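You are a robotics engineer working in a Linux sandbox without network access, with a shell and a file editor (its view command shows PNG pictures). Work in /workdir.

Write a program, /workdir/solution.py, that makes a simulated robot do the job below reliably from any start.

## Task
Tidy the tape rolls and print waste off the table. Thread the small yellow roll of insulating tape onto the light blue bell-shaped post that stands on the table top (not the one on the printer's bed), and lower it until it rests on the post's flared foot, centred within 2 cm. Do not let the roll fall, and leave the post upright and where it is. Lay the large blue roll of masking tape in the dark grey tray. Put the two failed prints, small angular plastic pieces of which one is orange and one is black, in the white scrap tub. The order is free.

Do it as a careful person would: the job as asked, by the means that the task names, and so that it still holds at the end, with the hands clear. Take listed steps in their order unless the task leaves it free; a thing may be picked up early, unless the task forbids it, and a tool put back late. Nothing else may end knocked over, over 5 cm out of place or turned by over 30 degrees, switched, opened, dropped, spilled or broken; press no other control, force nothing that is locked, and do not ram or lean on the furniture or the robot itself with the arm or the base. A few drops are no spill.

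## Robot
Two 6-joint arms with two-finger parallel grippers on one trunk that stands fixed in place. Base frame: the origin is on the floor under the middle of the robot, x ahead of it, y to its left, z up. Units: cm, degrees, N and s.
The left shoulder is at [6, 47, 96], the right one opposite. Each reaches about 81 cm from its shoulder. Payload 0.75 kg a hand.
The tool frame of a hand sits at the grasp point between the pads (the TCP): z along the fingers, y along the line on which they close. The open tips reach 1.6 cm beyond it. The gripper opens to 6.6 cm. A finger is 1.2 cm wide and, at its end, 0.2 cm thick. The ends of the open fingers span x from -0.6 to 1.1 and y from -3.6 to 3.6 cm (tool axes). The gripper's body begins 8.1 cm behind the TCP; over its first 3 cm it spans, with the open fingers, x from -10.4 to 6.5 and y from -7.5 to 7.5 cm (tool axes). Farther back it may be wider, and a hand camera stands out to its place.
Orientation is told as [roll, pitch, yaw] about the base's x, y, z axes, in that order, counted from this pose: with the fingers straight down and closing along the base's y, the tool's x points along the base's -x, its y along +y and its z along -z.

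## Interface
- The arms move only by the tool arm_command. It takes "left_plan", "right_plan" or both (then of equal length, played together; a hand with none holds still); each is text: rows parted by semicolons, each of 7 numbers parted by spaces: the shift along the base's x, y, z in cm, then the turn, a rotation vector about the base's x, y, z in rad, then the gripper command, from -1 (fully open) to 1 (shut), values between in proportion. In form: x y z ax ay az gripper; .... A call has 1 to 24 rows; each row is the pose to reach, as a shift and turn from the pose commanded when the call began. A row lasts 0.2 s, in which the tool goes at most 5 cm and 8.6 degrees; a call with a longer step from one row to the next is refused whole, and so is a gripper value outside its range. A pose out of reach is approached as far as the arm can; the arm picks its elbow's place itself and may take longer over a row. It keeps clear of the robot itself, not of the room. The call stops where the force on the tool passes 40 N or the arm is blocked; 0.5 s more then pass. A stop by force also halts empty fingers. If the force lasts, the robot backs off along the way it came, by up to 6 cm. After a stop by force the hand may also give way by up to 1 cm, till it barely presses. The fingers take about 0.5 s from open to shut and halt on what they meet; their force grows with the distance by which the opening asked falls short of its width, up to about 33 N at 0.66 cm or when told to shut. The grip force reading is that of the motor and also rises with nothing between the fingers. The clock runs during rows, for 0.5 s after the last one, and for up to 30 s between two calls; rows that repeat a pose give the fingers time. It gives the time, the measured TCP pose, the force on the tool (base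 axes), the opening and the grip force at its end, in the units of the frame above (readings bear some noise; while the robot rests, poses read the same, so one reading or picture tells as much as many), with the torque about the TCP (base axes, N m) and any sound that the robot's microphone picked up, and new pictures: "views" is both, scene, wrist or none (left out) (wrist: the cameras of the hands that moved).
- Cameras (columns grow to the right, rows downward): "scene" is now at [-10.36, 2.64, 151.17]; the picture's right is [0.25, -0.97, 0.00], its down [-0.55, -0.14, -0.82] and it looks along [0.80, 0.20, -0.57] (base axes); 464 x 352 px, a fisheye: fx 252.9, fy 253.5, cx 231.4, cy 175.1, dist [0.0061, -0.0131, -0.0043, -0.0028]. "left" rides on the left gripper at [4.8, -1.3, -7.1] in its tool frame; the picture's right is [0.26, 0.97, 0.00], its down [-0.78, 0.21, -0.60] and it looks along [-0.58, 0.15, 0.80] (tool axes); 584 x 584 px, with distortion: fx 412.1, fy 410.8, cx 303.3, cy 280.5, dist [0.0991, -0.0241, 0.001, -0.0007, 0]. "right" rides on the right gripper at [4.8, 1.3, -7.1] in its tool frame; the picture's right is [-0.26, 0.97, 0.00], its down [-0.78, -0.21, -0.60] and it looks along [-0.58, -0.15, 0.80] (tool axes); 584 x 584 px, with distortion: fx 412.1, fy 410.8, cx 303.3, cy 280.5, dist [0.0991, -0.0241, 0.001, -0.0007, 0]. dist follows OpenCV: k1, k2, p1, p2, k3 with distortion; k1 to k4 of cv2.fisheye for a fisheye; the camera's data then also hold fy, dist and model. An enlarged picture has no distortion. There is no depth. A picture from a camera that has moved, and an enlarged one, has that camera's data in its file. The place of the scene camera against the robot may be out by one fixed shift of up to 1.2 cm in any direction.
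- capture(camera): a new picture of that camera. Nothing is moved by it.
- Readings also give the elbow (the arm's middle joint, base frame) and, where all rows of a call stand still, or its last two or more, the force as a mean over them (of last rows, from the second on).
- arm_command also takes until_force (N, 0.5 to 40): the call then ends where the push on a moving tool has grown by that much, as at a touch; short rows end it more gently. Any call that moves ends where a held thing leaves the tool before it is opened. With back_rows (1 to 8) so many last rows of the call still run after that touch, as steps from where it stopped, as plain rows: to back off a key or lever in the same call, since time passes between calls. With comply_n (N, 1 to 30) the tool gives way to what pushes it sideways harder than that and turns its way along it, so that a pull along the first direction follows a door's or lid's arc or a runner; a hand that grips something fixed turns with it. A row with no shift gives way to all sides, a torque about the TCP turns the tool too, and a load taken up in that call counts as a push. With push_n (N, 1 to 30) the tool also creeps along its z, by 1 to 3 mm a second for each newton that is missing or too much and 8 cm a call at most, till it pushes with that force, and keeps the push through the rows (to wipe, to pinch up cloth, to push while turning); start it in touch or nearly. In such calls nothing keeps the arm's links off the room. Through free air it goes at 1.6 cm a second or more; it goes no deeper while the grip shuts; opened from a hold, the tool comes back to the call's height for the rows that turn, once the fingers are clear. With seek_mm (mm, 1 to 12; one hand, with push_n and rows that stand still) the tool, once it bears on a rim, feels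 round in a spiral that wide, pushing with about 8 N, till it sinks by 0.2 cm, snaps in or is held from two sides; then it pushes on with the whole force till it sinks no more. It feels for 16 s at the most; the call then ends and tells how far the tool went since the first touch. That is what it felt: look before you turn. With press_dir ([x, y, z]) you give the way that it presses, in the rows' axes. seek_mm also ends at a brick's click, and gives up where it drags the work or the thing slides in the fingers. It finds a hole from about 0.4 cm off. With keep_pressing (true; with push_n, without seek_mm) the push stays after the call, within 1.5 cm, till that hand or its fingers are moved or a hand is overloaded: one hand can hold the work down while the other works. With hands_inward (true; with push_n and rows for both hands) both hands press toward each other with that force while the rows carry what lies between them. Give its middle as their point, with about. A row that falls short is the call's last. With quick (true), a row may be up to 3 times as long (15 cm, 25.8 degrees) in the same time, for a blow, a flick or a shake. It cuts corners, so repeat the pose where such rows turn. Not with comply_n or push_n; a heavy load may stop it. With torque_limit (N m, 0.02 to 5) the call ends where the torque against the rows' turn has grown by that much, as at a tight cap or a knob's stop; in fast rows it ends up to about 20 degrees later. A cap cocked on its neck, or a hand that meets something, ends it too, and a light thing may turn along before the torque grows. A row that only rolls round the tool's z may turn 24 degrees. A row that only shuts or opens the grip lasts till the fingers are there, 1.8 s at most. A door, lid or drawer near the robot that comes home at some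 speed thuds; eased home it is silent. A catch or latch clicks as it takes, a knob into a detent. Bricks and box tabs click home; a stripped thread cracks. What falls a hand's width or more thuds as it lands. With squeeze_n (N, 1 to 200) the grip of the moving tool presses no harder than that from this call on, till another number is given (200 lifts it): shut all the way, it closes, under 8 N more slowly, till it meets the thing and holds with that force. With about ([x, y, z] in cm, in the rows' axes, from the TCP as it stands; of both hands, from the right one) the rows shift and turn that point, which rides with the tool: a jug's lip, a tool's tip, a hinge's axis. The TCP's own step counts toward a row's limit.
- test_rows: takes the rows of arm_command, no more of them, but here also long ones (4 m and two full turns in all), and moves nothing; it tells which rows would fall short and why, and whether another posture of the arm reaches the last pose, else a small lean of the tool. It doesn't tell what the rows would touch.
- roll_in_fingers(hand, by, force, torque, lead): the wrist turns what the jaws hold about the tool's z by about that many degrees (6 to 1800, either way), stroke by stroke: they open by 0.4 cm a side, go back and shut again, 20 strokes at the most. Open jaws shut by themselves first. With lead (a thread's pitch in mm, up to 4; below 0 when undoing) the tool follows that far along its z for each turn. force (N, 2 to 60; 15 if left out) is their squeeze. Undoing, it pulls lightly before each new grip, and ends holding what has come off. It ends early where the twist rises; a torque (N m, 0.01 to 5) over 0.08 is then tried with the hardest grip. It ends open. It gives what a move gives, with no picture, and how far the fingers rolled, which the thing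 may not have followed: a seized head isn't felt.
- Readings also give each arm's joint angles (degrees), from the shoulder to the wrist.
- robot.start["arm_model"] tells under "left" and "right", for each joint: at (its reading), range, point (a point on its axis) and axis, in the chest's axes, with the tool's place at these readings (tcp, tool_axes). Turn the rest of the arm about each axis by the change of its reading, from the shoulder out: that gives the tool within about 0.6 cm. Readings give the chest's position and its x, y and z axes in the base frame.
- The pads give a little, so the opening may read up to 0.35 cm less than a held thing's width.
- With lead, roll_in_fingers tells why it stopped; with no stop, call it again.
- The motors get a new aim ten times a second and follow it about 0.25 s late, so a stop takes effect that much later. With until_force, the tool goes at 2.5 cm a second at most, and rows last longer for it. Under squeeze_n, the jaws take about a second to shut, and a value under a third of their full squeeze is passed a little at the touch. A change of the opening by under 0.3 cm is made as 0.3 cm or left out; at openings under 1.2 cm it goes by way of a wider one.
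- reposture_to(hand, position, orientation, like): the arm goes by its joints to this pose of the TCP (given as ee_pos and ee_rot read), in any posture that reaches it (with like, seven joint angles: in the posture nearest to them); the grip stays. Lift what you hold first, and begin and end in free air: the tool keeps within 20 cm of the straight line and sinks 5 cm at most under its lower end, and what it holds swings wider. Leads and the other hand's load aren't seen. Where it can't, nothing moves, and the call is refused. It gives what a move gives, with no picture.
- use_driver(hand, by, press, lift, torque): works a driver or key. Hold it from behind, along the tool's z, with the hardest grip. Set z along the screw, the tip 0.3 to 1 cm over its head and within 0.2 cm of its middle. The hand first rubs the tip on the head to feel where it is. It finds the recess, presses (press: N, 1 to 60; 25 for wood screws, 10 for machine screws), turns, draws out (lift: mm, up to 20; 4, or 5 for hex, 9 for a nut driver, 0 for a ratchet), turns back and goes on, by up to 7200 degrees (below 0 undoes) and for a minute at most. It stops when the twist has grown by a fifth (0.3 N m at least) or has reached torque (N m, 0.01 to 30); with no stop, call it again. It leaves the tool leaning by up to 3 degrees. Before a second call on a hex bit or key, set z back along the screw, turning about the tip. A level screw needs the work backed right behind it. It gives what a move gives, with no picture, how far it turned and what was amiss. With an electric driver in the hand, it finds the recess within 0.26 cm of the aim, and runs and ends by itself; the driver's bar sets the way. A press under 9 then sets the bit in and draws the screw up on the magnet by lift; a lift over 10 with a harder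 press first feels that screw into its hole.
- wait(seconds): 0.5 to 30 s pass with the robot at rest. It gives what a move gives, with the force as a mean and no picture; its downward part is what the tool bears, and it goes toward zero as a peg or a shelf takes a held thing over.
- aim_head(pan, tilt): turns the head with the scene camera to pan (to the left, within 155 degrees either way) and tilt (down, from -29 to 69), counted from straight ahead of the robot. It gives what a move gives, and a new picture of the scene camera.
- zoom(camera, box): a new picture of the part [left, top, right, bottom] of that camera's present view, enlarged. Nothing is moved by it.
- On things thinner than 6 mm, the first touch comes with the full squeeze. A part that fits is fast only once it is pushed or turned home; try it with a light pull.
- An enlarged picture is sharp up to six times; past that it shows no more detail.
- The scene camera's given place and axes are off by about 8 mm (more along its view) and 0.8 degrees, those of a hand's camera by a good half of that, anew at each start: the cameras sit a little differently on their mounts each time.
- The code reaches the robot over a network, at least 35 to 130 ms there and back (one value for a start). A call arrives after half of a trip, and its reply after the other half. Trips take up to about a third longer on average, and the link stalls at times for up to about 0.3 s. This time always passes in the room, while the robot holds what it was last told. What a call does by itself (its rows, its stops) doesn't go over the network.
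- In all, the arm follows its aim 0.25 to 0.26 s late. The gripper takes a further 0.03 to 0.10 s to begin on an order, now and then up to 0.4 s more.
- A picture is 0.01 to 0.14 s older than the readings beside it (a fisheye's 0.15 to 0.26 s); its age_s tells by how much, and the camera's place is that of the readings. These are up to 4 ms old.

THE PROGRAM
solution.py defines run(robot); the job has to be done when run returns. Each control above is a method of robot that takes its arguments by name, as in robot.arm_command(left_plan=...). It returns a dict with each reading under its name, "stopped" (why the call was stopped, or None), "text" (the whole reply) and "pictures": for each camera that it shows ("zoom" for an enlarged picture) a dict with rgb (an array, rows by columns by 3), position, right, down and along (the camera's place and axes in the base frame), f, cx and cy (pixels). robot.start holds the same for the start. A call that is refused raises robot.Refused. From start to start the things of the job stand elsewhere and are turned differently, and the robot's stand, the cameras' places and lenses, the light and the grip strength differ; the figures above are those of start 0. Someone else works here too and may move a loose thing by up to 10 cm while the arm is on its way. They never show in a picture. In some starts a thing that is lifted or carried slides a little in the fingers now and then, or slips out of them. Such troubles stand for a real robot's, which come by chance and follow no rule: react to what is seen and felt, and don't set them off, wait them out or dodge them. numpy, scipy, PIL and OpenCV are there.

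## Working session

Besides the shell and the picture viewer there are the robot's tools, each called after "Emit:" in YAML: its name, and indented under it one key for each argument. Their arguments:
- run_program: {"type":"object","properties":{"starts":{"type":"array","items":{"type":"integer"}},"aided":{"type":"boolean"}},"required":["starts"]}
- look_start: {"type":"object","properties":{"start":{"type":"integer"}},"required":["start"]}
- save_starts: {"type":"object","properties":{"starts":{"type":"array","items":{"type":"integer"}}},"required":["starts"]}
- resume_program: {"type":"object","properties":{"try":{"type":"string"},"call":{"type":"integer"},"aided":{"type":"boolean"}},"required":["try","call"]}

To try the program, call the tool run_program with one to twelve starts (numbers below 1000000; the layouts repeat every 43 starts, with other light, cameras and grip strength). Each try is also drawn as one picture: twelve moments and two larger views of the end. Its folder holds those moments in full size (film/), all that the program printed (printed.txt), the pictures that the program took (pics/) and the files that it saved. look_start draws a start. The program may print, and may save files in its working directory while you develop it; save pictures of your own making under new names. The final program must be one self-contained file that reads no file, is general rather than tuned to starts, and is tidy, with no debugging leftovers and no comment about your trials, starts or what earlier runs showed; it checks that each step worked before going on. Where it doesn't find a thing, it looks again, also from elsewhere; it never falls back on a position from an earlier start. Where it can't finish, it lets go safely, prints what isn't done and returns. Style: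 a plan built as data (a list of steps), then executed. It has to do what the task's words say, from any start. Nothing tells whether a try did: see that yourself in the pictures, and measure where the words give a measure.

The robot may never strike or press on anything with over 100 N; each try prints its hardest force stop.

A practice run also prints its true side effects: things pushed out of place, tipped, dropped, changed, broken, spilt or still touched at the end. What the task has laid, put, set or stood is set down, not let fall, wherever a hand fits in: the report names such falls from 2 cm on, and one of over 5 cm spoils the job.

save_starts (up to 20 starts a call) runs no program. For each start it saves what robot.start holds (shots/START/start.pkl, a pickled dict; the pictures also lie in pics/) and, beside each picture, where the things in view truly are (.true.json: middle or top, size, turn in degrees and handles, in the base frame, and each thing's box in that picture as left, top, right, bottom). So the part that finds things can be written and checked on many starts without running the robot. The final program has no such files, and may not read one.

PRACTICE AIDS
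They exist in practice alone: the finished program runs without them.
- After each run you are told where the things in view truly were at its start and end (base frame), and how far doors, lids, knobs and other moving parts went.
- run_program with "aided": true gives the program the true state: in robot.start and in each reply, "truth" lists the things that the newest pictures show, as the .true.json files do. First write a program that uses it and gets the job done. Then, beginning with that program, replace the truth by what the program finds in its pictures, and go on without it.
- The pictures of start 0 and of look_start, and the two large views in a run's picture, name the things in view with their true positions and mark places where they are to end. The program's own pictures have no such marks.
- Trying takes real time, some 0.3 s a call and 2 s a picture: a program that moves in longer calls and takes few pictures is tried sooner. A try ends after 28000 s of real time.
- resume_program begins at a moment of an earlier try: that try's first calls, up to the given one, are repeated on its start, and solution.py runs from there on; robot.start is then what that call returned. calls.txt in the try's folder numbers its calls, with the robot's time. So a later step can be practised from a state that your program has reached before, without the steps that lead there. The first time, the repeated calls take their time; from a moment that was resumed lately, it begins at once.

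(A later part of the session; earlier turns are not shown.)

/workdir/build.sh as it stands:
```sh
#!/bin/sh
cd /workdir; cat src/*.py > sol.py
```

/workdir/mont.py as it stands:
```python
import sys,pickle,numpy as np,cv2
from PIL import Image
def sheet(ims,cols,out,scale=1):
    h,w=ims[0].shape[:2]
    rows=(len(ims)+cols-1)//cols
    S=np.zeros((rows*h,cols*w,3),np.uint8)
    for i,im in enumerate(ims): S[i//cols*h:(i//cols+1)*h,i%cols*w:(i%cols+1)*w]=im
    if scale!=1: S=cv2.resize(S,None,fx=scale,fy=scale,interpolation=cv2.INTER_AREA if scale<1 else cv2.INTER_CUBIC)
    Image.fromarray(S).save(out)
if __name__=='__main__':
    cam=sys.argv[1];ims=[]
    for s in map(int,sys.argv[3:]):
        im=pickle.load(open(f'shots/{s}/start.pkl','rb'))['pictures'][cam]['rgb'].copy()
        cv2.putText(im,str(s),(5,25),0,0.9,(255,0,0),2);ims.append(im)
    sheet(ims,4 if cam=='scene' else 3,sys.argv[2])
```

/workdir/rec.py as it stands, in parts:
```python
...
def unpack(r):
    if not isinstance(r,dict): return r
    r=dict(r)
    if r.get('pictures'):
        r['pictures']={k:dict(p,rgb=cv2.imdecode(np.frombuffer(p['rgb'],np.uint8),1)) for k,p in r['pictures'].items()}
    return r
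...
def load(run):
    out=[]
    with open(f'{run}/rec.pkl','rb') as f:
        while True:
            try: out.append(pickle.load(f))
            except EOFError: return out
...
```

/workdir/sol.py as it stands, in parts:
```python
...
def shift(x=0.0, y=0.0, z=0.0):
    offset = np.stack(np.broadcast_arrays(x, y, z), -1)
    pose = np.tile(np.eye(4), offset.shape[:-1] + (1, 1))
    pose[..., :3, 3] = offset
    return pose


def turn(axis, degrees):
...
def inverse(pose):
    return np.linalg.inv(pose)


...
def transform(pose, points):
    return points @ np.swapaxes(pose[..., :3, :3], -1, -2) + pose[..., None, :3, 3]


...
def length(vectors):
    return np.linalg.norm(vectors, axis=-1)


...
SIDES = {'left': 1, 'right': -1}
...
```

Emit:
run_program:
  starts: [46,48,52,57,58,59,69,77,81,83]
  aided: true

```text
start 46: the program ran to its end; ended at 26 s after 18 calls; force stops 0; side effects: none; picture: runs/011_start46/film.png
truly, at the start (base frame, cm): insulating tape middle [41.6, 1.7, 90.9], turned 142.0 degrees; light blue printed post middle [47.0, -19.9, 96.9], turned -90.0 degrees; masking tape middle [41.2, 21.3, 91.2], turned 79.0 degrees; finished parts tray middle [58.5, -14.5, 91.4], turned -88.0 degrees; failed print middle [39.1, -30.7, 91.3], turned -91.0 degrees; scrap tub middle [58.0, -32.0, 93.5], turned -90.0 degrees; failed print middle [44.6, -41.2, 91.3], turned -124.0 degrees; sponge middle [56.0, -44.0, 91.6]; hex key middle [55.0, 39.0, 90.2], turned -78.0 degrees; filament curl middle [59.6, -31.1, 91.1], turned -40.0 degrees; bed cleaner spray trigger middle [55.5, -61.7, 108.0], turned to -0.0 degrees (shut 0.0, open 20.0); printed test cube middle [58.5, 56.0, 91.0], turned 21.0 degrees; printed gear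 middle [55.0, 65.0, 90.8], turned -90.0 degrees; bed cleaner spray middle [57.0, -59.0, 101.2], turned 60.0 degrees; printed gear middle [59.8, 69.5, 90.8], turned -53.0 degrees
truly, at the end (base frame, cm): insulating tape middle [41.6, 1.7, 90.9], turned 142.0 degrees; light blue printed post middle [47.0, -19.9, 96.9], turned -90.0 degrees; masking tape middle [41.2, 21.3, 91.2], turned 79.0 degrees; finished parts tray middle [58.5, -14.5, 91.4], turned -88.0 degrees; failed print middle [39.1, -30.7, 91.3], turned -91.0 degrees; scrap tub middle [58.0, -32.0, 93.5], turned -90.0 degrees; failed print middle [44.6, -41.2, 91.3], turned -124.0 degrees; bed cleaner spray trigger middle [55.5, -61.7, 108.0], turned to -0.0 degrees (shut 0.0, open 20.0); bed cleaner spray middle [57.0, -59.0, 101.2], turned 60.0 degrees; sponge middle [56.0, -44.0, 91.6]; hex key middle [55.0, 39.0, 90.2], turned -78.0 degrees; printed test cube middle [58.5, 56.0, 91.0], turned 21.0 degrees; printed gear middle [55.0, 65.0, 90.8], turned -90.0 degrees; filament curl middle [59.6, -31.1, 91.1], turned -40.0 degrees
truly, parts that move: bed cleaner spray trigger turns from 0 (shut) to 20 (open) degrees: -0 at the start, -0 to -0 on the way, -0 at the end; bench scale tare button slides from 0 (shut) to 2 (open) mm: -0 at the start, -0 to -0 on the way, -0 at the end; stop key slides from 0 (shut) to 3 (open) mm: -0 at the start, -0 to -0 on the way, -0 at the end; feed key slides from 0 (shut) to 3 (open) mm: -0 at the start, -0 to -0 on the way, -0 at the end; print key slides from 0 (shut) to 3 (open) mm: -0 at the start, -0 to -0 on the way, -0 at the end; heat key slides from 0 (shut) to 3 (open) mm: -0 at the start, -0 to -0 on the way, -0 at the end; bed key slides from 0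 (shut) to 3 (open) mm: -0 at the start, -0 to -0 on the way, -0 at the end; printer power switch turns from -14 (shut) to 14 (open) degrees: 14 at the start, 14 to 14 on the way, 14 at the end

start 48: the program ran to its end; ended at 25 s after 18 calls; force stops 0; side effects: none; picture: runs/011_start48/film.png
truly, at the start (base frame, cm): insulating tape middle [36.3, -7.0, 90.9], turned 153.0 degrees; light blue printed post middle [47.0, -14.3, 96.9], turned -90.0 degrees; masking tape middle [38.1, 18.8, 91.2], turned 15.0 degrees; finished parts tray middle [58.5, -14.5, 91.4], turned -88.0 degrees; failed print middle [48.0, -32.7, 91.3], turned 125.0 degrees; scrap tub middle [58.0, -32.0, 93.5], turned -90.0 degrees; failed print middle [41.3, -32.1, 91.3], turned 80.0 degrees; hex key middle [55.0, 39.0, 90.2], turned -78.0 degrees; printed test cube middle [58.5, 56.0, 91.0], turned 21.0 degrees; sponge middle [56.0, -44.0, 91.6]; printed gear middle [55.0, 65.0, 90.8], turned -90.0 degrees; filament curl middle [59.6, -31.1, 91.1], turned -40.0 degrees; bed cleaner spray middle [57.0, -59.0, 101.2], turned 60.0 degrees; printed gear middle [59.8, 69.5, 90.8], turned -53.0 degrees
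truly, at the end (base frame, cm): insulating tape middle [36.3, -7.0, 90.9], turned 153.0 degrees; light blue printed post middle [47.0, -14.3, 96.9], turned -90.0 degrees; masking tape middle [38.1, 18.8, 91.2], turned 15.0 degrees; finished parts tray middle [58.5, -14.5, 91.4], turned -88.0 degrees; failed print middle [48.0, -32.7, 91.3], turned 125.0 degrees; scrap tub middle [58.0, -32.0, 93.5], turned -90.0 degrees; failed print middle [41.3, -32.1, 91.3], turned 80.0 degrees; bed cleaner spray trigger middle [55.5, -61.7, 108.0], turned to -0.0 degrees (shut 0.0, open 20.0); bed cleaner spray middle [57.0, -59.0, 101.2], turned 60.0 degrees; sponge middle [56.0, -44.0, 91.6]; hex key middle [55.0, 39.0, 90.2], turned -78.0 degrees; printed test cube middle [58.5, 56.0, 91.0], turned 21.0 degrees; printed gear middle [55.0, 65.0, 90.8], turned -90.0 degrees; filament curl middle [59.6, -31.1, 91.1], turned -40.0 degrees
truly, parts that move: bed cleaner spray trigger turns from 0 (shut) to 20 (open) degrees: -0 at the start, -0 to -0 on the way, -0 at the end; bench scale tare button slides from 0 (shut) to 2 (open) mm: -0 at the start, -0 to -0 on the way, -0 at the end; filament dryer door turns from 0 (shut) to 110 (open) degrees: 0 at the start, 0 to 0 on the way, 0 at the end; print key slides from 0 (shut) to 3 (open) mm: -0 at the start, -0 to -0 on the way, -0 at the end; heat key slides from 0 (shut) to 3 (open) mm: -0 at the start, -0 to -0 on the way, -0 at the end; bed key slides from 0 (shut) to 3 (open) mm: -0 at the start, -0 to -0 on the way, -0 at the end; printer power switch turns from -14 (shut) to 14 (open) degrees: 14 at the start, 14 to 14 on the way, 14 at the end; stop key slides from 0 (shut) to 3 (open) mm: -0 at the start, -0 to -0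 on the way, -0 at the end

start 52: the program ran to its end; ended at 26 s after 18 calls; force stops 0; side effects: none; picture: runs/011_start52/film.png
truly, at the start (base frame, cm): insulating tape middle [37.0, 19.2, 90.9], turned -106.0 degrees; light blue printed post middle [36.1, 5.4, 96.9], turned -90.0 degrees; masking tape middle [29.7, 38.8, 91.2], turned -81.0 degrees; finished parts tray middle [54.4, 17.7, 91.4], turned 101.0 degrees; failed print middle [41.1, -3.2, 91.3], turned 8.0 degrees; scrap tub middle [52.0, -0.8, 93.5], turned -180.0 degrees; failed print middle [44.0, -12.1, 91.3], turned -69.0 degrees; bed cleaner spray middle [57.0, -29.0, 101.2], turned 60.0 degrees; stop key middle [65.4, 30.7, 106.1], slid to -0.0 (shut 0.0, open 0.3); feed key middle [65.4, 30.7, 103.0], slid to -0.0 (shut 0.0, open 0.3); print key middle [65.4, 34.3, 106.1], slid to -0.0 (shut 0.0, open 0.3); heat key middle [65.4, 34.3, 103.0], slid to -0.0 (shut 0.0, open 0.3); home key middle [65.4, 30.7, 99.9], slid to -0.0 (shut 0.0, open 0.3); bed key middle [65.4, 34.3, 99.9], slid to -0.0 (shut 0.0, open 0.3); printer power switch middle [65.2, 34.3, 96.7], turned to 14.0 degrees (shut -14.0, open 14.0)
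truly, at the end (base frame, cm): insulating tape middle [37.0, 19.2, 90.9], turned -106.0 degrees; light blue printed post middle [36.1, 5.4, 96.9], turned -90.0 degrees; masking tape middle [29.7, 38.8, 91.2], turned -81.0 degrees; finished parts tray middle [54.4, 17.7, 91.4], turned 101.0 degrees; failed print middle [41.1, -3.2, 91.3], turned 8.0 degrees; scrap tub middle [52.0, -0.8, 93.5], turned -180.0 degrees; failed print middle [44.0, -12.1, 91.3], turned -69.0 degrees; bed cleaner spray trigger middle [55.5, -31.7, 108.0], turned to -0.0 degrees (shut 0.0, open 20.0); bed cleaner spray middle [57.0, -29.0, 101.2], turned 60.0 degrees; pliers middle [57.3, 46.0, 90.8], turned 82.0 degrees; print key middle [65.4, 34.3, 106.1], slid to -0.0 (shut 0.0, open 0.3); heat key middle [65.4, 34.3, 103.0], slid to -0.0 (shut 0.0, open 0.3); hex key middle [55.0, 69.0, 90.2], turned -78.0 degrees
truly, parts that move: stop key slides from 0 (shut) to 3 (open) mm: -0 at the start, -0 to -0 on the way, -0 at the end; feed key slides from 0 (shut) to 3 (open) mm: -0 at the start, -0 to -0 on the way, -0 at the end; print key slides from 0 (shut) to 3 (open) mm: -0 at the start, -0 to -0 on the way, -0 at the end; heat key slides from 0 (shut) to 3 (open) mm: -0 at the start, -0 to -0 on the way, -0 at the end; home key slides from 0 (shut) to 3 (open) mm: -0 at the start, -0 to -0 on the way, -0 at the end; bed key slides from 0 (shut) to 3 (open) mm: -0 at the start, -0 to -0 on the way, -0 at the end; printer power switch turns from -14 (shut) to 14 (open) degrees: 14 at the start, 14 to 14 on the way, 14 at the end; bed cleaner spray trigger turns from 0 (shut) to 20 (open) degrees: -0 at the start, -0 to -0 on the way, -0 at the end

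start 57: the program ran to its end; ended at 27 s after 18 calls; force stops 0; side effects: none; picture: runs/011_start57/film.png
truly, at the start (base frame, cm): insulating tape middle [50.0, 9.0, 90.9], turned 79.0 degrees; light blue printed post middle [35.1, -12.9, 96.9], turned -90.0 degrees; masking tape middle [37.6, 24.4, 91.2], turned 98.0 degrees; finished parts tray middle [51.7, -7.9, 91.4], turned -173.0 degrees; failed print middle [36.7, -24.2, 91.3], turned 99.0 degrees; scrap tub middle [61.1, -22.6, 93.5], turned 6.0 degrees; failed print middle [44.2, -30.5, 91.3], turned -177.0 degrees; hex key middle [55.0, 49.0, 90.2], turned -78.0 degrees; sponge middle [56.0, -34.0, 91.6]; printed test cube middle [58.5, 66.0, 91.0], turned 21.0 degrees; bed cleaner spray middle [57.0, -49.0, 101.2], turned 60.0 degrees; pliers middle [57.3, 26.0, 90.8], turned 82.0 degrees
truly, at the end (base frame, cm): insulating tape middle [50.0, 9.0, 90.9], turned 79.0 degrees; light blue printed post middle [35.1, -12.9, 96.9], turned -90.0 degrees; masking tape middle [37.6, 24.4, 91.2], turned 98.0 degrees; finished parts tray middle [51.7, -7.9, 91.4], turned -173.0 degrees; failed print middle [36.7, -24.2, 91.3], turned 99.0 degrees; scrap tub middle [61.1, -22.6, 93.5], turned 6.0 degrees; failed print middle [44.2, -30.5, 91.3], turned -177.0 degrees; bed cleaner spray trigger middle [55.5, -51.7, 108.0], turned to -0.0 degrees (shut 0.0, open 20.0); bed cleaner spray middle [57.0, -49.0, 101.2], turned 60.0 degrees; hex key middle [55.0, 49.0, 90.2], turned -78.0 degrees; sponge middle [56.0, -34.0, 91.6]; printed test cube middle [58.5, 66.0, 91.0], turned 21.0 degrees; pliers middle [57.3, 26.0, 90.8], turned 82.0 degrees
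truly, parts that move: bed cleaner spray trigger turns from 0 (shut) to 20 (open) degrees: -0 at the start, -0 to -0 on the way, -0 at the end; bench scale tare button slides from 0 (shut) to 2 (open) mm: -0 at the start, -0 to -0 on the way, -0 at the end; filament dryer door turns from 0 (shut) to 110 (open) degrees: 0 at the start, 0 to 0 on the way, 0 at the end; print key slides from 0 (shut) to 3 (open) mm: -0 at the start, -0 to -0 on the way, -0 at the end; heat key slides from 0 (shut) to 3 (open) mm: -0 at the start, -0 to -0 on the way, -0 at the end; bed key slides from 0 (shut) to 3 (open) mm: -0 at the start, -0 to -0 on the way, -0 at the end; stop key slides from 0 (shut) to 3 (open) mm: -0 at the start, -0 to -0 on the way, -0 at the end; feed key slides from 0 (shut) to 3 (open) mm: -0 at the start, -0 to -0 on the way, -0 at the end

start 58: the program ran to its end; ended at 26 s after 18 calls; force stops 0; side effects: none; picture: runs/011_start58/film.png
truly, at the start (base frame, cm): insulating tape middle [40.2, 26.8, 90.9], turned -101.0 degrees; light blue printed post middle [45.1, 9.0, 96.9], turned -90.0 degrees; masking tape middle [31.2, 47.3, 91.2], turned 86.0 degrees; finished parts tray middle [54.5, 27.1, 91.4], turned 71.0 degrees; failed print middle [47.5, -0.3, 91.3], turned -118.0 degrees; scrap tub middle [62.3, 4.2, 93.5], turned -89.0 degrees; failed print middle [42.1, -7.5, 91.3], turned -161.0 degrees; bed cleaner spray trigger middle [55.5, -26.7, 108.0], turned to -0.0 degrees (shut 0.0, open 20.0); bed cleaner spray middle [57.0, -24.0, 101.2], turned 60.0 degrees; stop key middle [65.4, 35.7, 106.1], slid to -0.0 (shut 0.0, open 0.3); feed key middle [65.4, 35.7, 103.0], slid to -0.0 (shut 0.0, open 0.3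); print key middle [65.4, 39.3, 106.1], slid to -0.0 (shut 0.0, open 0.3); home key middle [65.4, 35.7, 99.9], slid to -0.0 (shut 0.0, open 0.3); heat key middle [65.4, 39.3, 103.0], slid to -0.0 (shut 0.0, open 0.3); bed key middle [65.4, 39.3, 99.9], slid to -0.0 (shut 0.0, open 0.3); printer power switch middle [65.2, 39.3, 96.7], turned to 14.0 degrees (shut -14.0, open 14.0)
truly, at the end (base frame, cm): insulating tape middle [40.2, 26.8, 90.9], turned -101.0 degrees; light blue printed post middle [45.1, 9.0, 96.9], turned -90.0 degrees; masking tape middle [31.2, 47.3, 91.2], turned 86.0 degrees; finished parts tray middle [54.5, 27.1, 91.4], turned 71.0 degrees; failed print middle [47.5, -0.3, 91.3], turned -118.0 degrees; scrap tub middle [62.3, 4.2, 93.5], turned -89.0 degrees; failed print middle [42.1, -7.5, 91.3], turned -161.0 degrees; bed cleaner spray trigger middle [55.5, -26.7, 108.0], turned to -0.0 degrees (shut 0.0, open 20.0); pliers middle [57.3, 51.0, 90.8], turned 82.0 degrees; stop key middle [65.4, 35.7, 106.1], slid to -0.0 (shut 0.0, open 0.3); feed key middle [65.4, 35.7, 103.0], slid to -0.0 (shut 0.0, open 0.3); home key middle [65.4, 35.7, 99.9], slid to -0.0 (shut 0.0, open 0.3); bed cleaner spray middle [57.0, -24.0, 101.2], turned 60.0 degrees; hex key middle [55.0, 74.0, 90.2], turned -78.0 degrees
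truly, parts that move: bed cleaner spray trigger turns from 0 (shut) to 20 (open) degrees: -0 at the start, -0 to -0 on the way, -0 at the end; stop key slides from 0 (shut) to 3 (open) mm: -0 at the start, -0 to -0 on the way, -0 at the end; feed key slides from 0 (shut) to 3 (open) mm: -0 at the start, -0 to -0 on the way, -0 at the end; print key slides from 0 (shut) to 3 (open) mm: -0 at the start, -0 to -0 on the way, -0 at the end; home key slides from 0 (shut) to 3 (open) mm: -0 at the start, -0 to -0 on the way, -0 at the end; heat key slides from 0 (shut) to 3 (open) mm: -0 at the start, -0 to -0 on the way, -0 at the end; bed key slides from 0 (shut) to 3 (open) mm: -0 at the start, -0 to -0 on the way, -0 at the end; printer power switch turns from -14 (shut) to 14 (open) degrees: 14 at the start, 14 to 14 on the way, 14 at the end

start 59: the program ran to its end; ended at 27 s after 18 calls; force stops 0; side effects: none; picture: runs/011_start59/film.png
truly, at the start (base frame, cm): insulating tape middle [44.4, 27.1, 90.9], turned -82.0 degrees; light blue printed post middle [36.6, -4.3, 96.9], turned -90.0 degrees; masking tape middle [44.1, 42.5, 91.2], turned 138.0 degrees; finished parts tray middle [54.3, 8.1, 91.4], turned 176.0 degrees; failed print middle [46.7, -3.9, 91.3], turned 127.0 degrees; scrap tub middle [58.0, -7.0, 93.5], turned -90.0 degrees; failed print middle [37.4, -12.9, 91.3], turned -89.0 degrees; stop key middle [65.4, 25.6, 106.1], slid to -0.0 (shut 0.0, open 0.3); feed key middle [65.4, 25.6, 103.0], slid to -0.0 (shut 0.0, open 0.3); print key middle [65.4, 29.3, 106.1], slid to -0.0 (shut 0.0, open 0.3); heat key middle [65.4, 29.3, 103.0], slid to -0.0 (shut 0.0, open 0.3); home key middle [65.4, 25.6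, 99.9], slid to -0.0 (shut 0.0, open 0.3); sponge middle [56.0, -19.0, 91.6]; bed key middle [65.4, 29.3, 99.9], slid to -0.0 (shut 0.0, open 0.3); printer power switch middle [65.2, 29.3, 96.7], turned to 14.0 degrees (shut -14.0, open 14.0); filament curl middle [59.6, -6.1, 91.1], turned -40.0 degrees
truly, at the end (base frame, cm): insulating tape middle [44.4, 27.1, 90.9], turned -82.0 degrees; light blue printed post middle [36.6, -4.3, 96.9], turned -90.0 degrees; masking tape middle [44.1, 42.5, 91.2], turned 138.0 degrees; finished parts tray middle [54.3, 8.1, 91.4], turned 176.0 degrees; failed print middle [46.7, -3.9, 91.3], turned 127.0 degrees; scrap tub middle [58.0, -7.0, 93.5], turned -90.0 degrees; failed print middle [37.4, -12.9, 91.3], turned -89.0 degrees; bed cleaner spray trigger middle [55.5, -36.7, 108.0], turned to -0.0 degrees (shut 0.0, open 20.0); bed cleaner spray middle [57.0, -34.0, 101.2], turned 60.0 degrees; pliers middle [57.3, 41.0, 90.8], turned 82.0 degrees; hex key middle [55.0, 64.0, 90.2], turned -78.0 degrees
truly, parts that move: stop key slides from 0 (shut) to 3 (open) mm: -0 at the start, -0 to -0 on the way, -0 at the end; feed key slides from 0 (shut) to 3 (open) mm: -0 at the start, -0 to -0 on the way, -0 at the end; print key slides from 0 (shut) to 3 (open) mm: -0 at the start, -0 to -0 on the way, -0 at the end; heat key slides from 0 (shut) to 3 (open) mm: -0 at the start, -0 to -0 on the way, -0 at the end; home key slides from 0 (shut) to 3 (open) mm: -0 at the start, -0 to -0 on the way, -0 at the end; bed key slides from 0 (shut) to 3 (open) mm: -0 at the start, -0 to -0 on the way, -0 at the end; printer power switch turns from -14 (shut) to 14 (open) degrees: 14 at the start, 14 to 14 on the way, 14 at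 the end; bed cleaner spray trigger turns from 0 (shut) to 20 (open) degrees: -0 at the start, -0 to -0 on the way, -0 at the end

start 69: the program ran to its end; ended at 26 s after 18 calls; force stops 0; side effects: none; picture: runs/011_start69/film.png
truly, at the start (base frame, cm): insulating tape middle [50.9, 36.3, 90.9], turned 0.0 degrees; light blue printed post middle [38.5, 18.2, 96.9], turned -90.0 degrees; masking tape middle [33.0, 38.3, 91.2], turned 75.0 degrees; finished parts tray middle [55.4, 18.9, 91.4], turned 0.0 degrees; failed print middle [35.6, 5.4, 91.3], turned 119.0 degrees; scrap tub middle [58.0, 3.0, 93.5], turned -90.0 degrees; failed print middle [39.1, -3.6, 91.3], turned -46.0 degrees; bed cleaner spray trigger middle [55.5, -26.7, 108.0], turned to -0.0 degrees (shut 0.0, open 20.0); stop key middle [65.4, 35.7, 106.1], slid to -0.0 (shut 0.0, open 0.3); print key middle [65.4, 39.3, 106.1], slid to -0.0 (shut 0.0, open 0.3); feed key middle [65.4, 35.7, 103.0], slid to -0.0 (shut 0.0, open 0.3); heat key middle [65.4, 39.3, 103.0], slid to -0.0 (shut 0.0, open 0.3); bed cleaner spray middle [57.0, -24.0, 101.2], turned 60.0 degrees; home key middle [65.4, 35.7, 99.9], slid to -0.0 (shut 0.0, open 0.3); bed key middle [65.4, 39.3, 99.9], slid to -0.0 (shut 0.0, open 0.3); printer power switch middle [65.2, 39.3, 96.7], turned to 14.0 degrees (shut -14.0, open 14.0)
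truly, at the end (base frame, cm): insulating tape middle [50.9, 36.3, 90.9], turned 0.0 degrees; light blue printed post middle [38.5, 18.2, 96.9], turned -90.0 degrees; masking tape middle [33.0, 38.3, 91.2], turned 75.0 degrees; finished parts tray middle [55.4, 18.9, 91.4], turned 0.0 degrees; failed print middle [35.6, 5.4, 91.3], turned 119.0 degrees; scrap tub middle [58.0, 3.0, 93.5], turned -90.0 degrees; failed print middle [39.1, -3.6, 91.3], turned -46.0 degrees; bed cleaner spray trigger middle [55.5, -26.7, 108.0], turned to -0.0 degrees (shut 0.0, open 20.0); pliers middle [57.3, 51.0, 90.8], turned 82.0 degrees; bed cleaner spray middle [57.0, -24.0, 101.2], turned 60.0 degrees; home key middle [65.4, 35.7, 99.9], slid to -0.0 (shut 0.0, open 0.3); hex key middle [55.0, 74.0, 90.2], turned -78.0 degrees
truly, parts that move: bed cleaner spray trigger turns from 0 (shut) to 20 (open) degrees: -0 at the start, -0 to -0 on the way, -0 at the end; stop key slides from 0 (shut) to 3 (open) mm: -0 at the start, -0 to -0 on the way, -0 at the end; print key slides from 0 (shut) to 3 (open) mm: -0 at the start, -0 to -0 on the way, -0 at the end; feed key slides from 0 (shut) to 3 (open) mm: -0 at the start, -0 to -0 on the way, -0 at the end; heat key slides from 0 (shut) to 3 (open) mm: -0 at the start, -0 to -0 on the way, -0 at the end; home key slides from 0 (shut) to 3 (open) mm: -0 at the start, -0 to -0 on the way, -0 at the end; bed key slides from 0 (shut) to 3 (open) mm: -0 at the start, -0 to -0 on the way, -0 at the end; printer power switch turns from -14 (shut) to 14 (open) degrees: 14 at the start, 14 to 14 on the way, 14 at the end

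start 77: the program ran to its end; ended at 27 s after 18 calls; force stops 0; side effects: none; picture: runs/011_start77/film.png
truly, at the start (base frame, cm): insulating tape middle [39.7, 4.5, 90.9], turned -1.0 degrees; light blue printed post middle [51.5, 1.2, 96.9], turned -90.0 degrees; masking tape middle [41.5, 18.1, 91.2], turned -52.0 degrees; finished parts tray middle [62.7, 2.5, 91.4], turned -91.0 degrees; failed print middle [43.7, -9.3, 91.3], turned 179.0 degrees; scrap tub middle [58.9, -15.2, 93.5], turned 65.0 degrees; failed print middle [41.3, -20.6, 91.3], turned 82.0 degrees; stop key middle [70.4, 15.7, 106.1], slid to -0.0 (shut 0.0, open 0.3)
truly, at the end (base frame, cm): insulating tape middle [39.7, 4.5, 90.9], turned -1.0 degrees; light blue printed post middle [51.5, 1.2, 96.9], turned -90.0 degrees; masking tape middle [41.5, 18.1, 91.2], turned -52.0 degrees; finished parts tray middle [62.7, 2.5, 91.4], turned -91.0 degrees; failed print middle [43.7, -9.3, 91.3], turned 179.0 degrees; scrap tub middle [58.9, -15.2, 93.5], turned 65.0 degrees; failed print middle [41.3, -20.6, 91.3], turned 82.0 degrees; bed cleaner spray trigger middle [60.5, -46.7, 108.0], turned to -0.0 degrees (shut 0.0, open 20.0); bed cleaner spray middle [62.0, -44.0, 101.2], turned 60.0 degrees; hex key middle [60.0, 54.0, 90.2], turned -78.0 degrees; sponge middle [61.0, -29.0, 91.6]
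truly, parts that move: stop key slides from 0 (shut) to 3 (open) mm: -0 at the start, -0 to -0 on the way, -0 at the end; bed cleaner spray trigger turns from 0 (shut) to 20 (open) degrees: -0 at the start, -0 to -0 on the way, -0 at the end; bench scale tare button slides from 0 (shut) to 2 (open) mm: -0 at the start, -0 to -0 on the way, -0 at the end; feed key slides from 0 (shut) to 3 (open) mm: -0 at the start, -0 to -0 on the way, -0 at the end; home key slides from 0 (shut) to 3 (open) mm: -0 at the start, -0 to -0 on the way, -0 at the end; print key slides from 0 (shut) to 3 (open) mm: -0 at the start, -0 to -0 on the way, -0 at the end; heat key slides from 0 (shut) to 3 (open) mm: -0 at the start, -0 to -0 on the way, -0 at the end; bed key slides from 0 (shut) to 3 (open) mm: -0 at the start, -0 to -0 on the way, -0 at the end

start 81: the program ran to its end; ended at 27 s after 18 calls; force stops 0; side effects: none; picture: runs/011_start81/film.png
truly, at the start (base frame, cm): insulating tape middle [40.8, 1.9, 90.9], turned 96.0 degrees; light blue printed post middle [49.2, -2.4, 96.9], turned -90.0 degrees; masking tape middle [49.6, 21.8, 91.2], turned 48.0 degrees; finished parts tray middle [63.5, -9.5, 91.4], turned -88.0 degrees; failed print middle [36.9, -27.7, 91.3], turned -68.0 degrees; scrap tub middle [63.0, -27.0, 93.5], turned -90.0 degrees; failed print middle [49.7, -37.6, 91.3], turned -56.0 degrees; hex key middle [60.0, 44.0, 90.2], turned -78.0 degrees; sponge middle [61.0, -39.0, 91.6]; printed test cube middle [63.5, 61.0, 91.0], turned 21.0 degrees
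truly, at the end (base frame, cm): insulating tape middle [40.8, 1.9, 90.9], turned 96.0 degrees; light blue printed post middle [49.2, -2.4, 96.9], turned -90.0 degrees; masking tape middle [49.6, 21.8, 91.2], turned 48.0 degrees; finished parts tray middle [63.5, -9.5, 91.4], turned -88.0 degrees; failed print middle [36.9, -27.7, 91.3], turned -68.0 degrees; scrap tub middle [63.0, -27.0, 93.5], turned -90.0 degrees; failed print middle [49.7, -37.6, 91.3], turned -56.0 degrees; bed cleaner spray trigger middle [60.5, -56.7, 108.0], turned to -0.0 degrees (shut 0.0, open 20.0); bed cleaner spray middle [62.0, -54.0, 101.2], turned 60.0 degrees; hex key middle [60.0, 44.0, 90.2], turned -78.0 degrees; sponge middle [61.0, -39.0, 91.6]
truly, parts that move: bed cleaner spray trigger turns from 0 (shut) to 20 (open) degrees: -0 at the start, -0 to -0 on the way, -0 at the end; bench scale tare button slides from 0 (shut) to 2 (open) mm: -0 at the start, -0 to -0 on the way, -0 at the end; filament dryer door turns from 0 (shut) to 110 (open) degrees: 0 at the start, 0 to 0 on the way, 0 at the end; stop key slides from 0 (shut) to 3 (open) mm: -0 at the start, -0 to -0 on the way, -0 at the end; feed key slides from 0 (shut) to 3 (open) mm: -0 at the start, -0 to -0 on the way, -0 at the end; head cable chain slides from 0 (shut) to 55 (open) mm: 0 at the start, 0 to 0 on the way, 0 at the end; print key slides from 0 (shut) to 3 (open) mm: -0 at the start, -0 to -0 on the way, -0 at the end; heat key slides from 0 (shut) to 3 (open) mm: -0 at the start, -0 to -0 on the way, -0 at the end

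start 83: the program ran to its end; ended at 24 s after 18 calls; force stops 0; side effects: none; picture: runs/011_start83/film.png
truly, at the start (base frame, cm): insulating tape middle [41.5, 2.7, 90.9], turned 53.0 degrees; light blue printed post middle [31.9, -24.8, 96.9], turned -90.0 degrees; masking tape middle [42.8, 17.1, 91.2], turned 41.0 degrees; finished parts tray middle [58.5, -14.5, 91.4], turned -88.0 degrees; failed print middle [49.2, -31.1, 91.3], turned 84.0 degrees; scrap tub middle [60.2, -32.3, 93.5], turned -6.0 degrees; failed print middle [44.0, -38.3, 91.3], turned 127.0 degrees; hex key middle [55.0, 39.0, 90.2], turned -78.0 degrees; sponge middle [56.0, -44.0, 91.6]; printed test cube middle [58.5, 56.0, 91.0], turned 21.0 degrees; printed gear middle [55.0, 65.0, 90.8], turned -90.0 degrees; filament curl middle [62.1, -32.5, 91.1], turned -6.0 degrees; bed cleaner spray trigger middle [55.5, -61.7, 108.0], turned to -0.0 degrees (shut 0.0, open 20.0); bed cleaner spray middle [57.0, -59.0, 101.2], turned 60.0 degrees; printed gear middle [59.8, 69.5, 90.8], turned -53.0 degrees
truly, at the end (base frame, cm): insulating tape middle [41.5, 2.7, 90.9], turned 53.0 degrees; light blue printed post middle [31.9, -24.8, 96.9], turned -90.0 degrees; masking tape middle [42.8, 17.1, 91.2], turned 41.0 degrees; finished parts tray middle [58.5, -14.5, 91.4], turned -88.0 degrees; failed print middle [49.2, -31.1, 91.3], turned 84.0 degrees; scrap tub middle [60.2, -32.3, 93.5], turned -6.0 degrees; failed print middle [44.0, -38.3, 91.3], turned 127.0 degrees; bed cleaner spray trigger middle [55.5, -61.7, 108.0], turned to -0.0 degrees (shut 0.0, open 20.0); bed cleaner spray middle [57.0, -59.0, 101.2], turned 60.0 degrees; sponge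 middle [56.0, -44.0, 91.6]; hex key middle [55.0, 39.0, 90.2], turned -78.0 degrees; printed test cube middle [58.5, 56.0, 91.0], turned 21.0 degrees; printed gear middle [55.0, 65.0, 90.8], turned -90.0 degrees; filament curl middle [62.1, -32.5, 91.1], turned -6.0 degrees
truly, parts that move: bed cleaner spray trigger turns from 0 (shut) to 20 (open) degrees: -0 at the start, -0 to -0 on the way, -0 at the end; bench scale tare button slides from 0 (shut) to 2 (open) mm: -0 at the start, -0 to -0 on the way, -0 at the end; filament dryer door turns from 0 (shut) to 110 (open) degrees: 0 at the start, 0 to 0 on the way, 0 at the end; head cable chain slides from 0 (shut) to 55 (open) mm: 0 at the start, 0 to 0 on the way, 0 at the end; print key slides from 0 (shut) to 3 (open) mm: -0 at the start, -0 to -0 on the way, -0 at the end; heat key slides from 0 (shut) to 3 (open) mm: -0 at the start, -0 to -0 on the way, -0 at the end; bed key slides from 0 (shut) to 3 (open) mm: -0 at the start, -0 to -0 on the way, -0 at the end; stop key slides from 0 (shut) to 3 (open) mm: -0 at the start, -0 to -0 on the way, -0 at the end
```

```bash
cd /workdir
cat > a3.py <<'EOF'
import sys,glob,numpy as np,cv2
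from rec import *
from mont import sheet
def mosaic(P,f=730):
    out=np.zeros((440,1120,3),np.uint8)
    for p in (P[0],P[2],P[1]):
        s=f/p['f']; A=np.array([[s,0,620-s*p['cx']],[0,s,200-s*p['cy']]])
        cv2.warpAffine(p['rgb'],A,(1120,440),out,cv2.INTER_LINEAR,cv2.BORDER_TRANSPARENT)
    return out
ims=[]
for d in sorted(glob.glob('runs/011*')):
    R=load(d); P=[unpack(r)['pictures']['zoom'] for n,kw,r in R if n=='zoom']
    ims.append(mosaic(P))
print([(p['f'],p['cx'],p['cy']) for p in P])
sheet(ims[:6],2,'v/a.png',0.8)
EOF
python a3.py
```

```text
[(659.8, 605.3, 225.2), (761.9, 231.4, 213.8), (656.0, -144.0, 225.1)]
```

View /workdir/v/a.png

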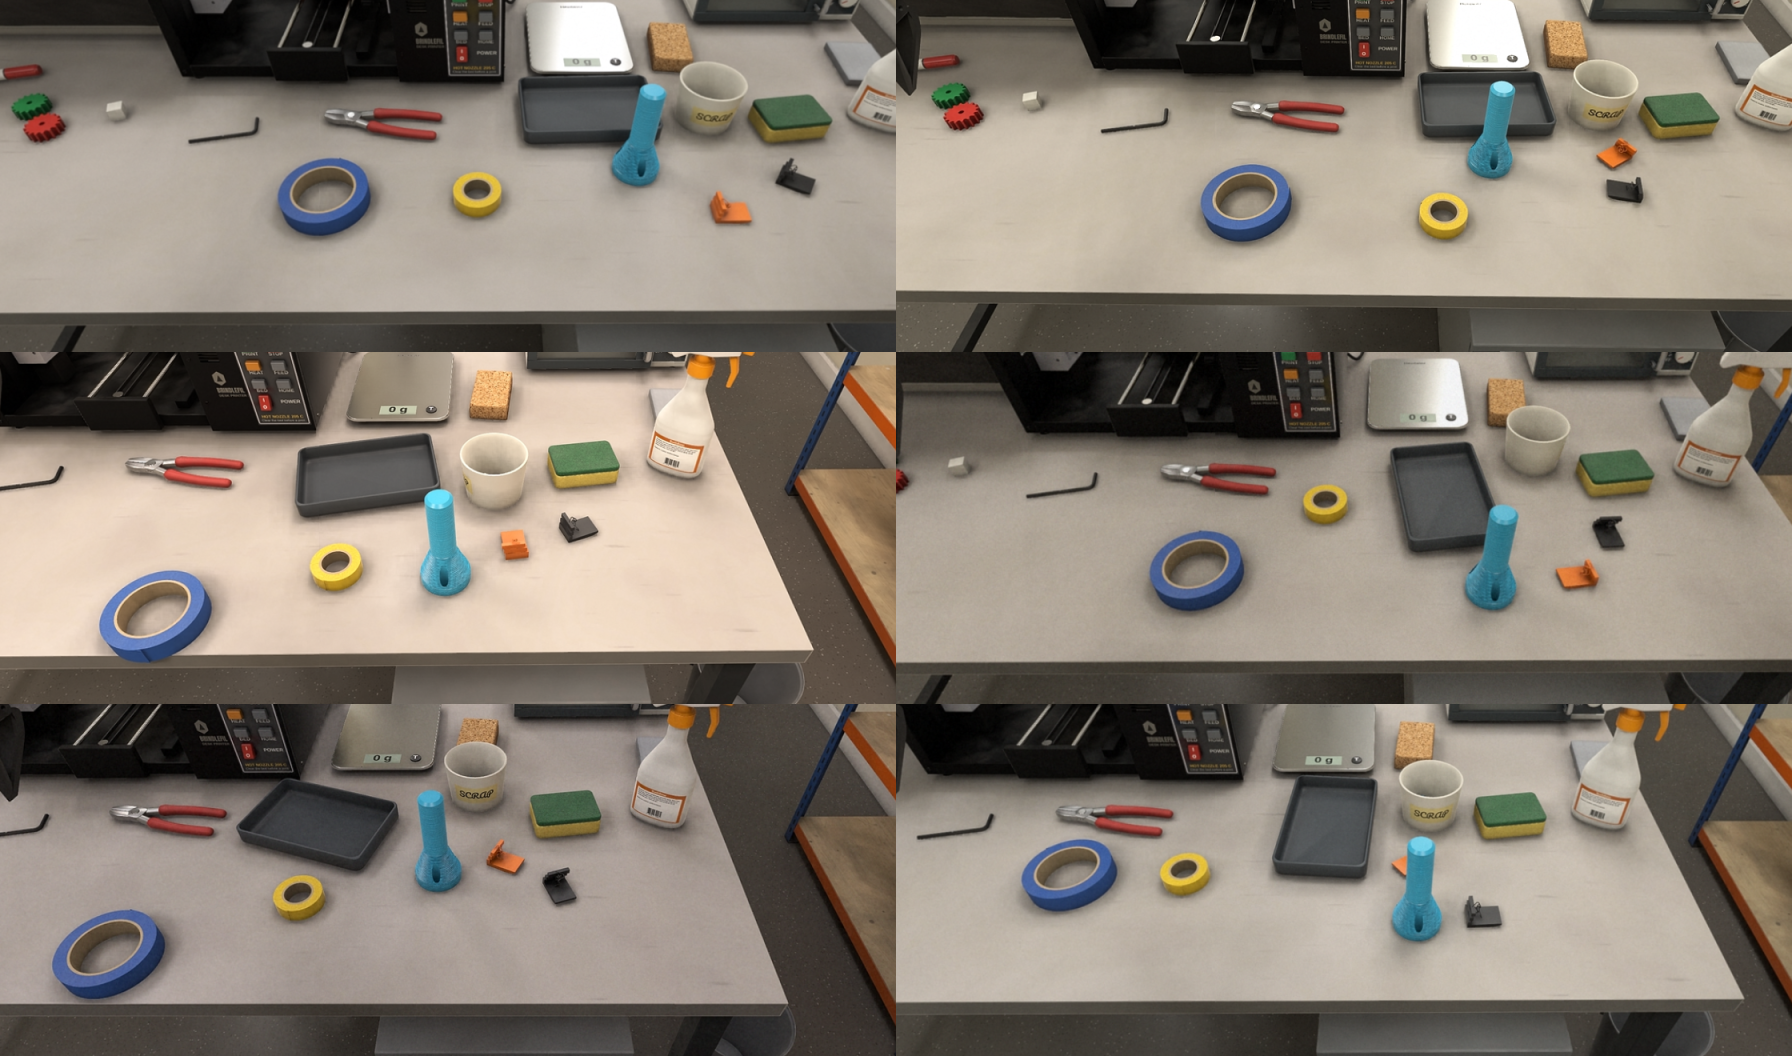

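```bash
cd /workdir; cat > src/30_shapes.py <<'EOF'

# ----------------------------------------------------------------------------------------------- shapes
# A loft is a stack of rounded rectangles, each (z, middle x, middle y, half x, half y, radius added).

def revolved(*profile):
    return np.array([(z, 0, 0, 0, 0, radius) for z, radius in profile], float)


def wedge(*levels):
    return np.array([(z, (x0 + x1) / 2, (y0 + y1) / 2, abs(x1 - x0) / 2, abs(y1 - y0) / 2, 0)
                     for z, (x0, x1), (y0, y1) in levels])


def block(xs, ys, zs):
    return wedge((zs[0], xs, ys), (zs[1], xs, ys))


def section(level):
    """The corners of one level of a loft, in turn."""
    z, x, y, half_x, half_y, radius = level
    count = 4 if radius == 0 else 16 if half_x else 64
    angle = (np.arange(count) + 0.5) * 2 * np.pi / count
    cos, sin = np.cos(angle), np.sin(angle)
    return np.c_[x + half_x * np.sign(cos) + radius * cos, y + half_y * np.sign(sin) + radius * sin,
                 np.full(count, z)]


def along_loop(corners, spacing, measure=None):
    """Points spread evenly round a closed loop, and the side that each lies on."""
    measure = corners if measure is None else measure
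    run = np.r_[0, np.cumsum(length(np.roll(measure, -1, 0) - measure))]
    count = max(int(np.ceil(run[-1] / spacing)), 4)
    index = np.interp((np.arange(count) + 0.5) / count * run[-1], run, np.arange(len(run)))
    side = np.minimum(index.astype(int), len(corners) - 1)
    return corners[side] + (index - side)[:, None] * (np.roll(corners, -1, 0) - corners)[side], side


def loft_distance(loft, points):
    z = points[..., 2]
    x, y, half_x, half_y, radius = (np.interp(z, loft[:, 0], column) for column in loft.T[1:])
    dx, dy = np.abs(points[..., 0] - x) - half_x, np.abs(points[..., 1] - y) - half_y
    across = np.hypot(np.maximum(dx, 0), np.maximum(dy, 0)) + np.minimum(np.maximum(dx, dy), 0) - radius
    beyond = np.maximum(loft[0, 0] - z, z - loft[-1, 0])
    return np.hypot(np.maximum(across, 0), np.maximum(beyond, 0)) + np.minimum(np.maximum(across, beyond), 0)


class Shape:
    """A union of lofts, less a cavity. `mouth` is a level where the top face's colour ends inside."""

    def __init__(self, *lofts, cavity=None, mouth=None):
        self.lofts, self.cavity = lofts, cavity
        self.mouth = None if mouth is None else section((lofts[0][-1, 0], 0, 0, 0, 0, mouth))
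        self.pieces = [np.r_[section(low), section(high)] for loft in lofts for low, high in zip(loft, loft[1:])]
        self.corners = np.concatenate(self.pieces)
        self.low, self.high = self.corners.min(0), self.corners.max(0)
        self.middle, self.size = (self.low + self.high) / 2, length(self.high - self.low)

    def distance(self, points):
        distance = np.min([loft_distance(loft, points) for loft in self.lofts], 0)
        return distance if self.cavity is None else np.maximum(distance, -loft_distance(self.cavity, points))

    def skin(self, spacing):
        """Points on the outer surface, the corners among them."""
        points = []
        for loft in self.lofts:
            for z in np.linspace(loft[0, 0], loft[-1, 0], int(np.ptp(loft[:, 0]) / spacing) + 2):
                corners = section([np.interp(z, loft[:, 0], column) for column in loft.T])
                points += [corners] if len(corners) == 4 else []
                if np.ptp(corners, axis=0).max() > spacing:
                    points.append(along_loop(corners, spacing)[0])
        return np.concatenate(points)


def finger_shape(opening, levels=slice(None)):
    """Both fingers in the tool's axes."""
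    profile = [(-7.8, (-2.8, 3.1), (0.3, 3.0)), (-5.0, (-2.7, 3.0), (0.3, 2.6)), (-1.0, (-1.06, 1.41), (0.22, 1.12)),
               (1.6, (-0.25, 0.76), (0.0, 0.16))][levels]
    return Shape(*(wedge(*((z, xs, sign * (opening / 2 + np.array(ys))) for z, xs, ys in profile))
                   for sign in (1, -1)))


def palm_shape(side):
    """The rail of the fingers, the hand's camera and the block opposite, in the tool's axes."""
    camera_y = -1.3 * SIDES[side]
    return Shape(block((-2.6, 3.0), (-7.6, 7.6), (-11, -7.8)),
                 block((4.1, 6.5), (camera_y - 1.2, camera_y + 1.2), (-9.5, -6.6)),
                 block((-11.9, -2.6), (-2.8, 2.8), (-14, -10)))


POST = Shape(revolved((0, 3.15), (1.12, 3.15), (5.28, 1.56), (13.46, 1.56), (13.8, 1.21)))
SMALL_ROLL = Shape(revolved((0, 3.1), (1.9, 3.1)), cavity=revolved((-9, 1.7), (9, 1.7)), mouth=2.0)
LARGE_ROLL = Shape(revolved((0, 5.6), (2.5, 5.6)), cavity=revolved((-9, 3.8), (9, 3.8)), mouth=4.12)
PRINT = Shape(block((-2.2, 2.2), (-1.5, 1.5), (0, 0.5)), block((-2.2, -1.7), (-1.5, 1.5), (0, 1.13)),
              block((-2.0, -1.5), (-1.3, 1.7), (1.13, 1.8)), block((-1.8, -1.3), (-1.1, 1.9), (1.8, 2.5)))
TRAY = Shape(np.array([(z, 0, 0, 9.0, 5.5, 1.0) for z in (0, 2.8)]),
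             cavity=np.array([(z, 0, 0, 9.0, 5.5, 0.6) for z in (0.4, 20)]))
TUB = Shape(revolved((0, 3.9), (7, 4.6)), cavity=revolved((0.4, 3.7), (7, 4.35), (20, 4.35)))

EOF
cat > src/40_view.py <<'EOF'

# --------------------------------------------------------------------------------------------- pictures

TABLE_HEIGHT = 90.0
WORK_AREA = ((22.0, 74.0), (-56.0, 60.0))
HUES = {'orange': (22, 11), 'yellow': (52, 11), 'light blue': (198, 12), 'blue': (225, 14)}


def ramp(value, zero, one):
    return np.clip((value - zero) / (one - zero), 0, 1)


def grid(xs, ys, step):
    return np.stack(np.meshgrid(np.arange(*xs, step), np.arange(*ys, step), indexing='ij'), -1)


def camera_pose(picture):
    pose = shift(*picture['position'])
    pose[:3, :3] = Rotation.from_matrix(np.c_[picture['right'], picture['down'], picture['along']]).as_matrix()
    return pose


class View:
    """A picture without distortion, its colours taken relative to the table top's."""

    def __init__(self, rgb, filled, focal, centre, camera):
        self.filled, self.focal, self.centre = filled, focal, np.asarray(centre, float)
        smooth = cv2.GaussianBlur(rgb.astype(np.float32), (0, 0), 0.8)
        spots = grid(*WORK_AREA, 1.0).reshape(-1, 2)
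        pixels = self.project(transform(inverse(camera), np.c_[spots, np.full(len(spots), TABLE_HEIGHT)]))
        colours = self.sample(smooth, pixels)[self.sample(filled, pixels) > 0]
        pale = colours[(colours.min(1) > 0.65 * colours.max(1)) & (colours.max(1) > 70)]
        if len(pale) < 20:
            pale = smooth[smooth.min(2) >= np.percentile(smooth.min(2), 80)]
        white = np.median(pale[pale.sum(1) >= np.percentile(pale.sum(1), 30)], 0)
        self.colours = (smooth / white).astype(np.float32)
        self.hsv = cv2.cvtColor(self.colours, cv2.COLOR_RGB2HSV)
        self.maps = {}

    @classmethod
    def of(cls, pictures):
        """One view from one picture, or from several enlarged parts of the same picture."""
        focal = np.mean([picture['f'] for picture in pictures])
        spans = [[(np.array(corner) - (picture['cx'], picture['cy'])) * focal / picture['f']
                  for corner in ((0, 0), picture['rgb'].shape[1::-1])] for picture in pictures]
        low, high = np.min(spans, (0, 1)).round(), np.max(spans, (0, 1)).round()
        size = tuple(int(extent) for extent in high - low)
        rgb, filled = np.zeros(size[::-1] + (3,), np.uint8), np.zeros(size[::-1], np.uint8)
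        for picture in sorted(pictures, key=lambda part: part['f']):
            lens = np.array([[picture['f'], 0, picture['cx']], [0, picture.get('fy', picture['f']), picture['cy']],
                             [0, 0, 1]])
            ideal = np.array([[focal, 0, -low[0]], [0, focal, -low[1]], [0, 0, 1]])
            columns, rows = cv2.initUndistortRectifyMap(lens, picture.get('dist'), None, ideal, size, cv2.CV_32FC1)
            height, width = picture['rgb'].shape[:2]
            inside = (columns >= 1) & (columns <= width - 2) & (rows >= 1) & (rows <= height - 2)
            rgb[inside] = cv2.remap(picture['rgb'], columns, rows, cv2.INTER_LINEAR)[inside]
            filled[inside] = 1
        return cls(rgb, filled, focal, -low, camera_pose(pictures[0]))

    def project(self, points):
        return self.focal * points[..., :2] / np.maximum(points[..., 2:], 0.3) + self.centre

    @staticmethod
    def sample(image, pixels):
        """The image's values at these (column, row) places, and zero outside it."""
        flat = pixels.reshape(-1, 2).astype(np.float32)
        padded = np.r_[flat, np.zeros((-len(flat) % 1024 or 1024, 2), np.float32)].reshape(-1, 1024, 2)
        values = cv2.remap(image, np.clip(padded, -9, 30000), None, cv2.INTER_LINEAR)
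        return values.reshape((-1,) + image.shape[2:])[:len(flat)].reshape(pixels.shape[:-1] + image.shape[2:])

    def silhouette(self, pieces, pose):
        mask = np.zeros(self.filled.shape, np.uint8)
        for piece in pieces:
            points = transform(pose, piece)
            if points[:, 2].max() > 0.3:
                cv2.fillConvexPoly(mask, cv2.convexHull(np.int32(self.project(points) * 8)), 1, shift=3)
        return mask

    def likeness(self, look):
        """How much each pixel looks like a thing of this colour, from 0 to 1."""
        if look not in self.maps:
            hue, saturation, value = cv2.split(self.hsv)
            red, green, blue = cv2.split(self.colours)
            coloured = ramp(saturation, 0.15, 0.4) * ramp(value * saturation, 0.06, 0.16)
            if look in HUES:
                middle, spread = HUES[look]
                self.maps[look] = coloured * ramp(np.abs(hue - middle), spread + 3, spread - 3)
            elif look == 'dark':
                self.maps[look] = (1 - coloured) * ramp(value - 1.5 * (blue - red) / (value + 0.1), 0.8, 0.45)
            else:
                greenish = (green - 0.6 * red - 0.4 * blue) / (value + 0.1)
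                self.maps[look] = (1 - coloured) * ramp(value, 0.3, 0.5) * ramp(
                    cv2.GaussianBlur(greenish, (0, 0), 1.5), 0.005, 0.03)
        return self.maps[look]

EOF
./build.sh; cat > dv.py <<'EOF'
import glob,numpy as np,cv2
from rec import *
from sol import *
from mont import sheet
np.set_printoptions(precision=2,suppress=True,linewidth=200)
def views(d):
    R=load(d); S=View.of([unpack(r)['pictures']['zoom'] for n,kw,r in R if n=='zoom'][:3])
    W=[View.of([unpack(r)['pictures'][kw['camera']]]) for n,kw,r in R if n=='capture']
    return S,W
def show(v): return np.clip(v.colours*180,0,255).astype(np.uint8)
def heat(a,lo=0,hi=1): return cv2.applyColorMap(np.clip((a-lo)/(hi-lo)*255,0,255).astype(np.uint8),cv2.COLORMAP_TURBO)[...,::-1].copy()
EOF
cat > a4.py <<'EOF'
from dv import *
ims=[]
for d in sorted(glob.glob('runs/011*')):
    S,W=views(d)
    R=load(d); P=[unpack(r) for n,kw,r in R if n=='zoom']; tub=[t for p in P for t in p['truth'] if t['name']=='scrap tub'][0]
    u=S.project(transform(inverse(camera_pose(P[0]['pictures']['zoom'])),np.array([tub['centre']])))[0].astype(int)
    c=lambda a:cv2.resize(cv2.getRectSubPix(a,(190,190),(float(u[0]),float(u[1]))),(190,190))
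    col=[]
    for v,cc in ((S,c),(W[2],lambda a:cv2.resize(a[:400,100:500],(190,190),interpolation=cv2.INTER_AREA))):
        th=cv2.morphologyEx(v.hsv[...,2],cv2.MORPH_TOPHAT,cv2.getStructuringElement(cv2.MORPH_ELLIPSE,(9,9)))
        col+=[cc(show(v)),cc(heat(v.likeness('white'))),cc(heat(th,0,0.2))]
    ims.append(np.vstack(col))
sheet(ims,10,'v/a.png',1)
EOF
python a4.py
```

```text
(no output)
```

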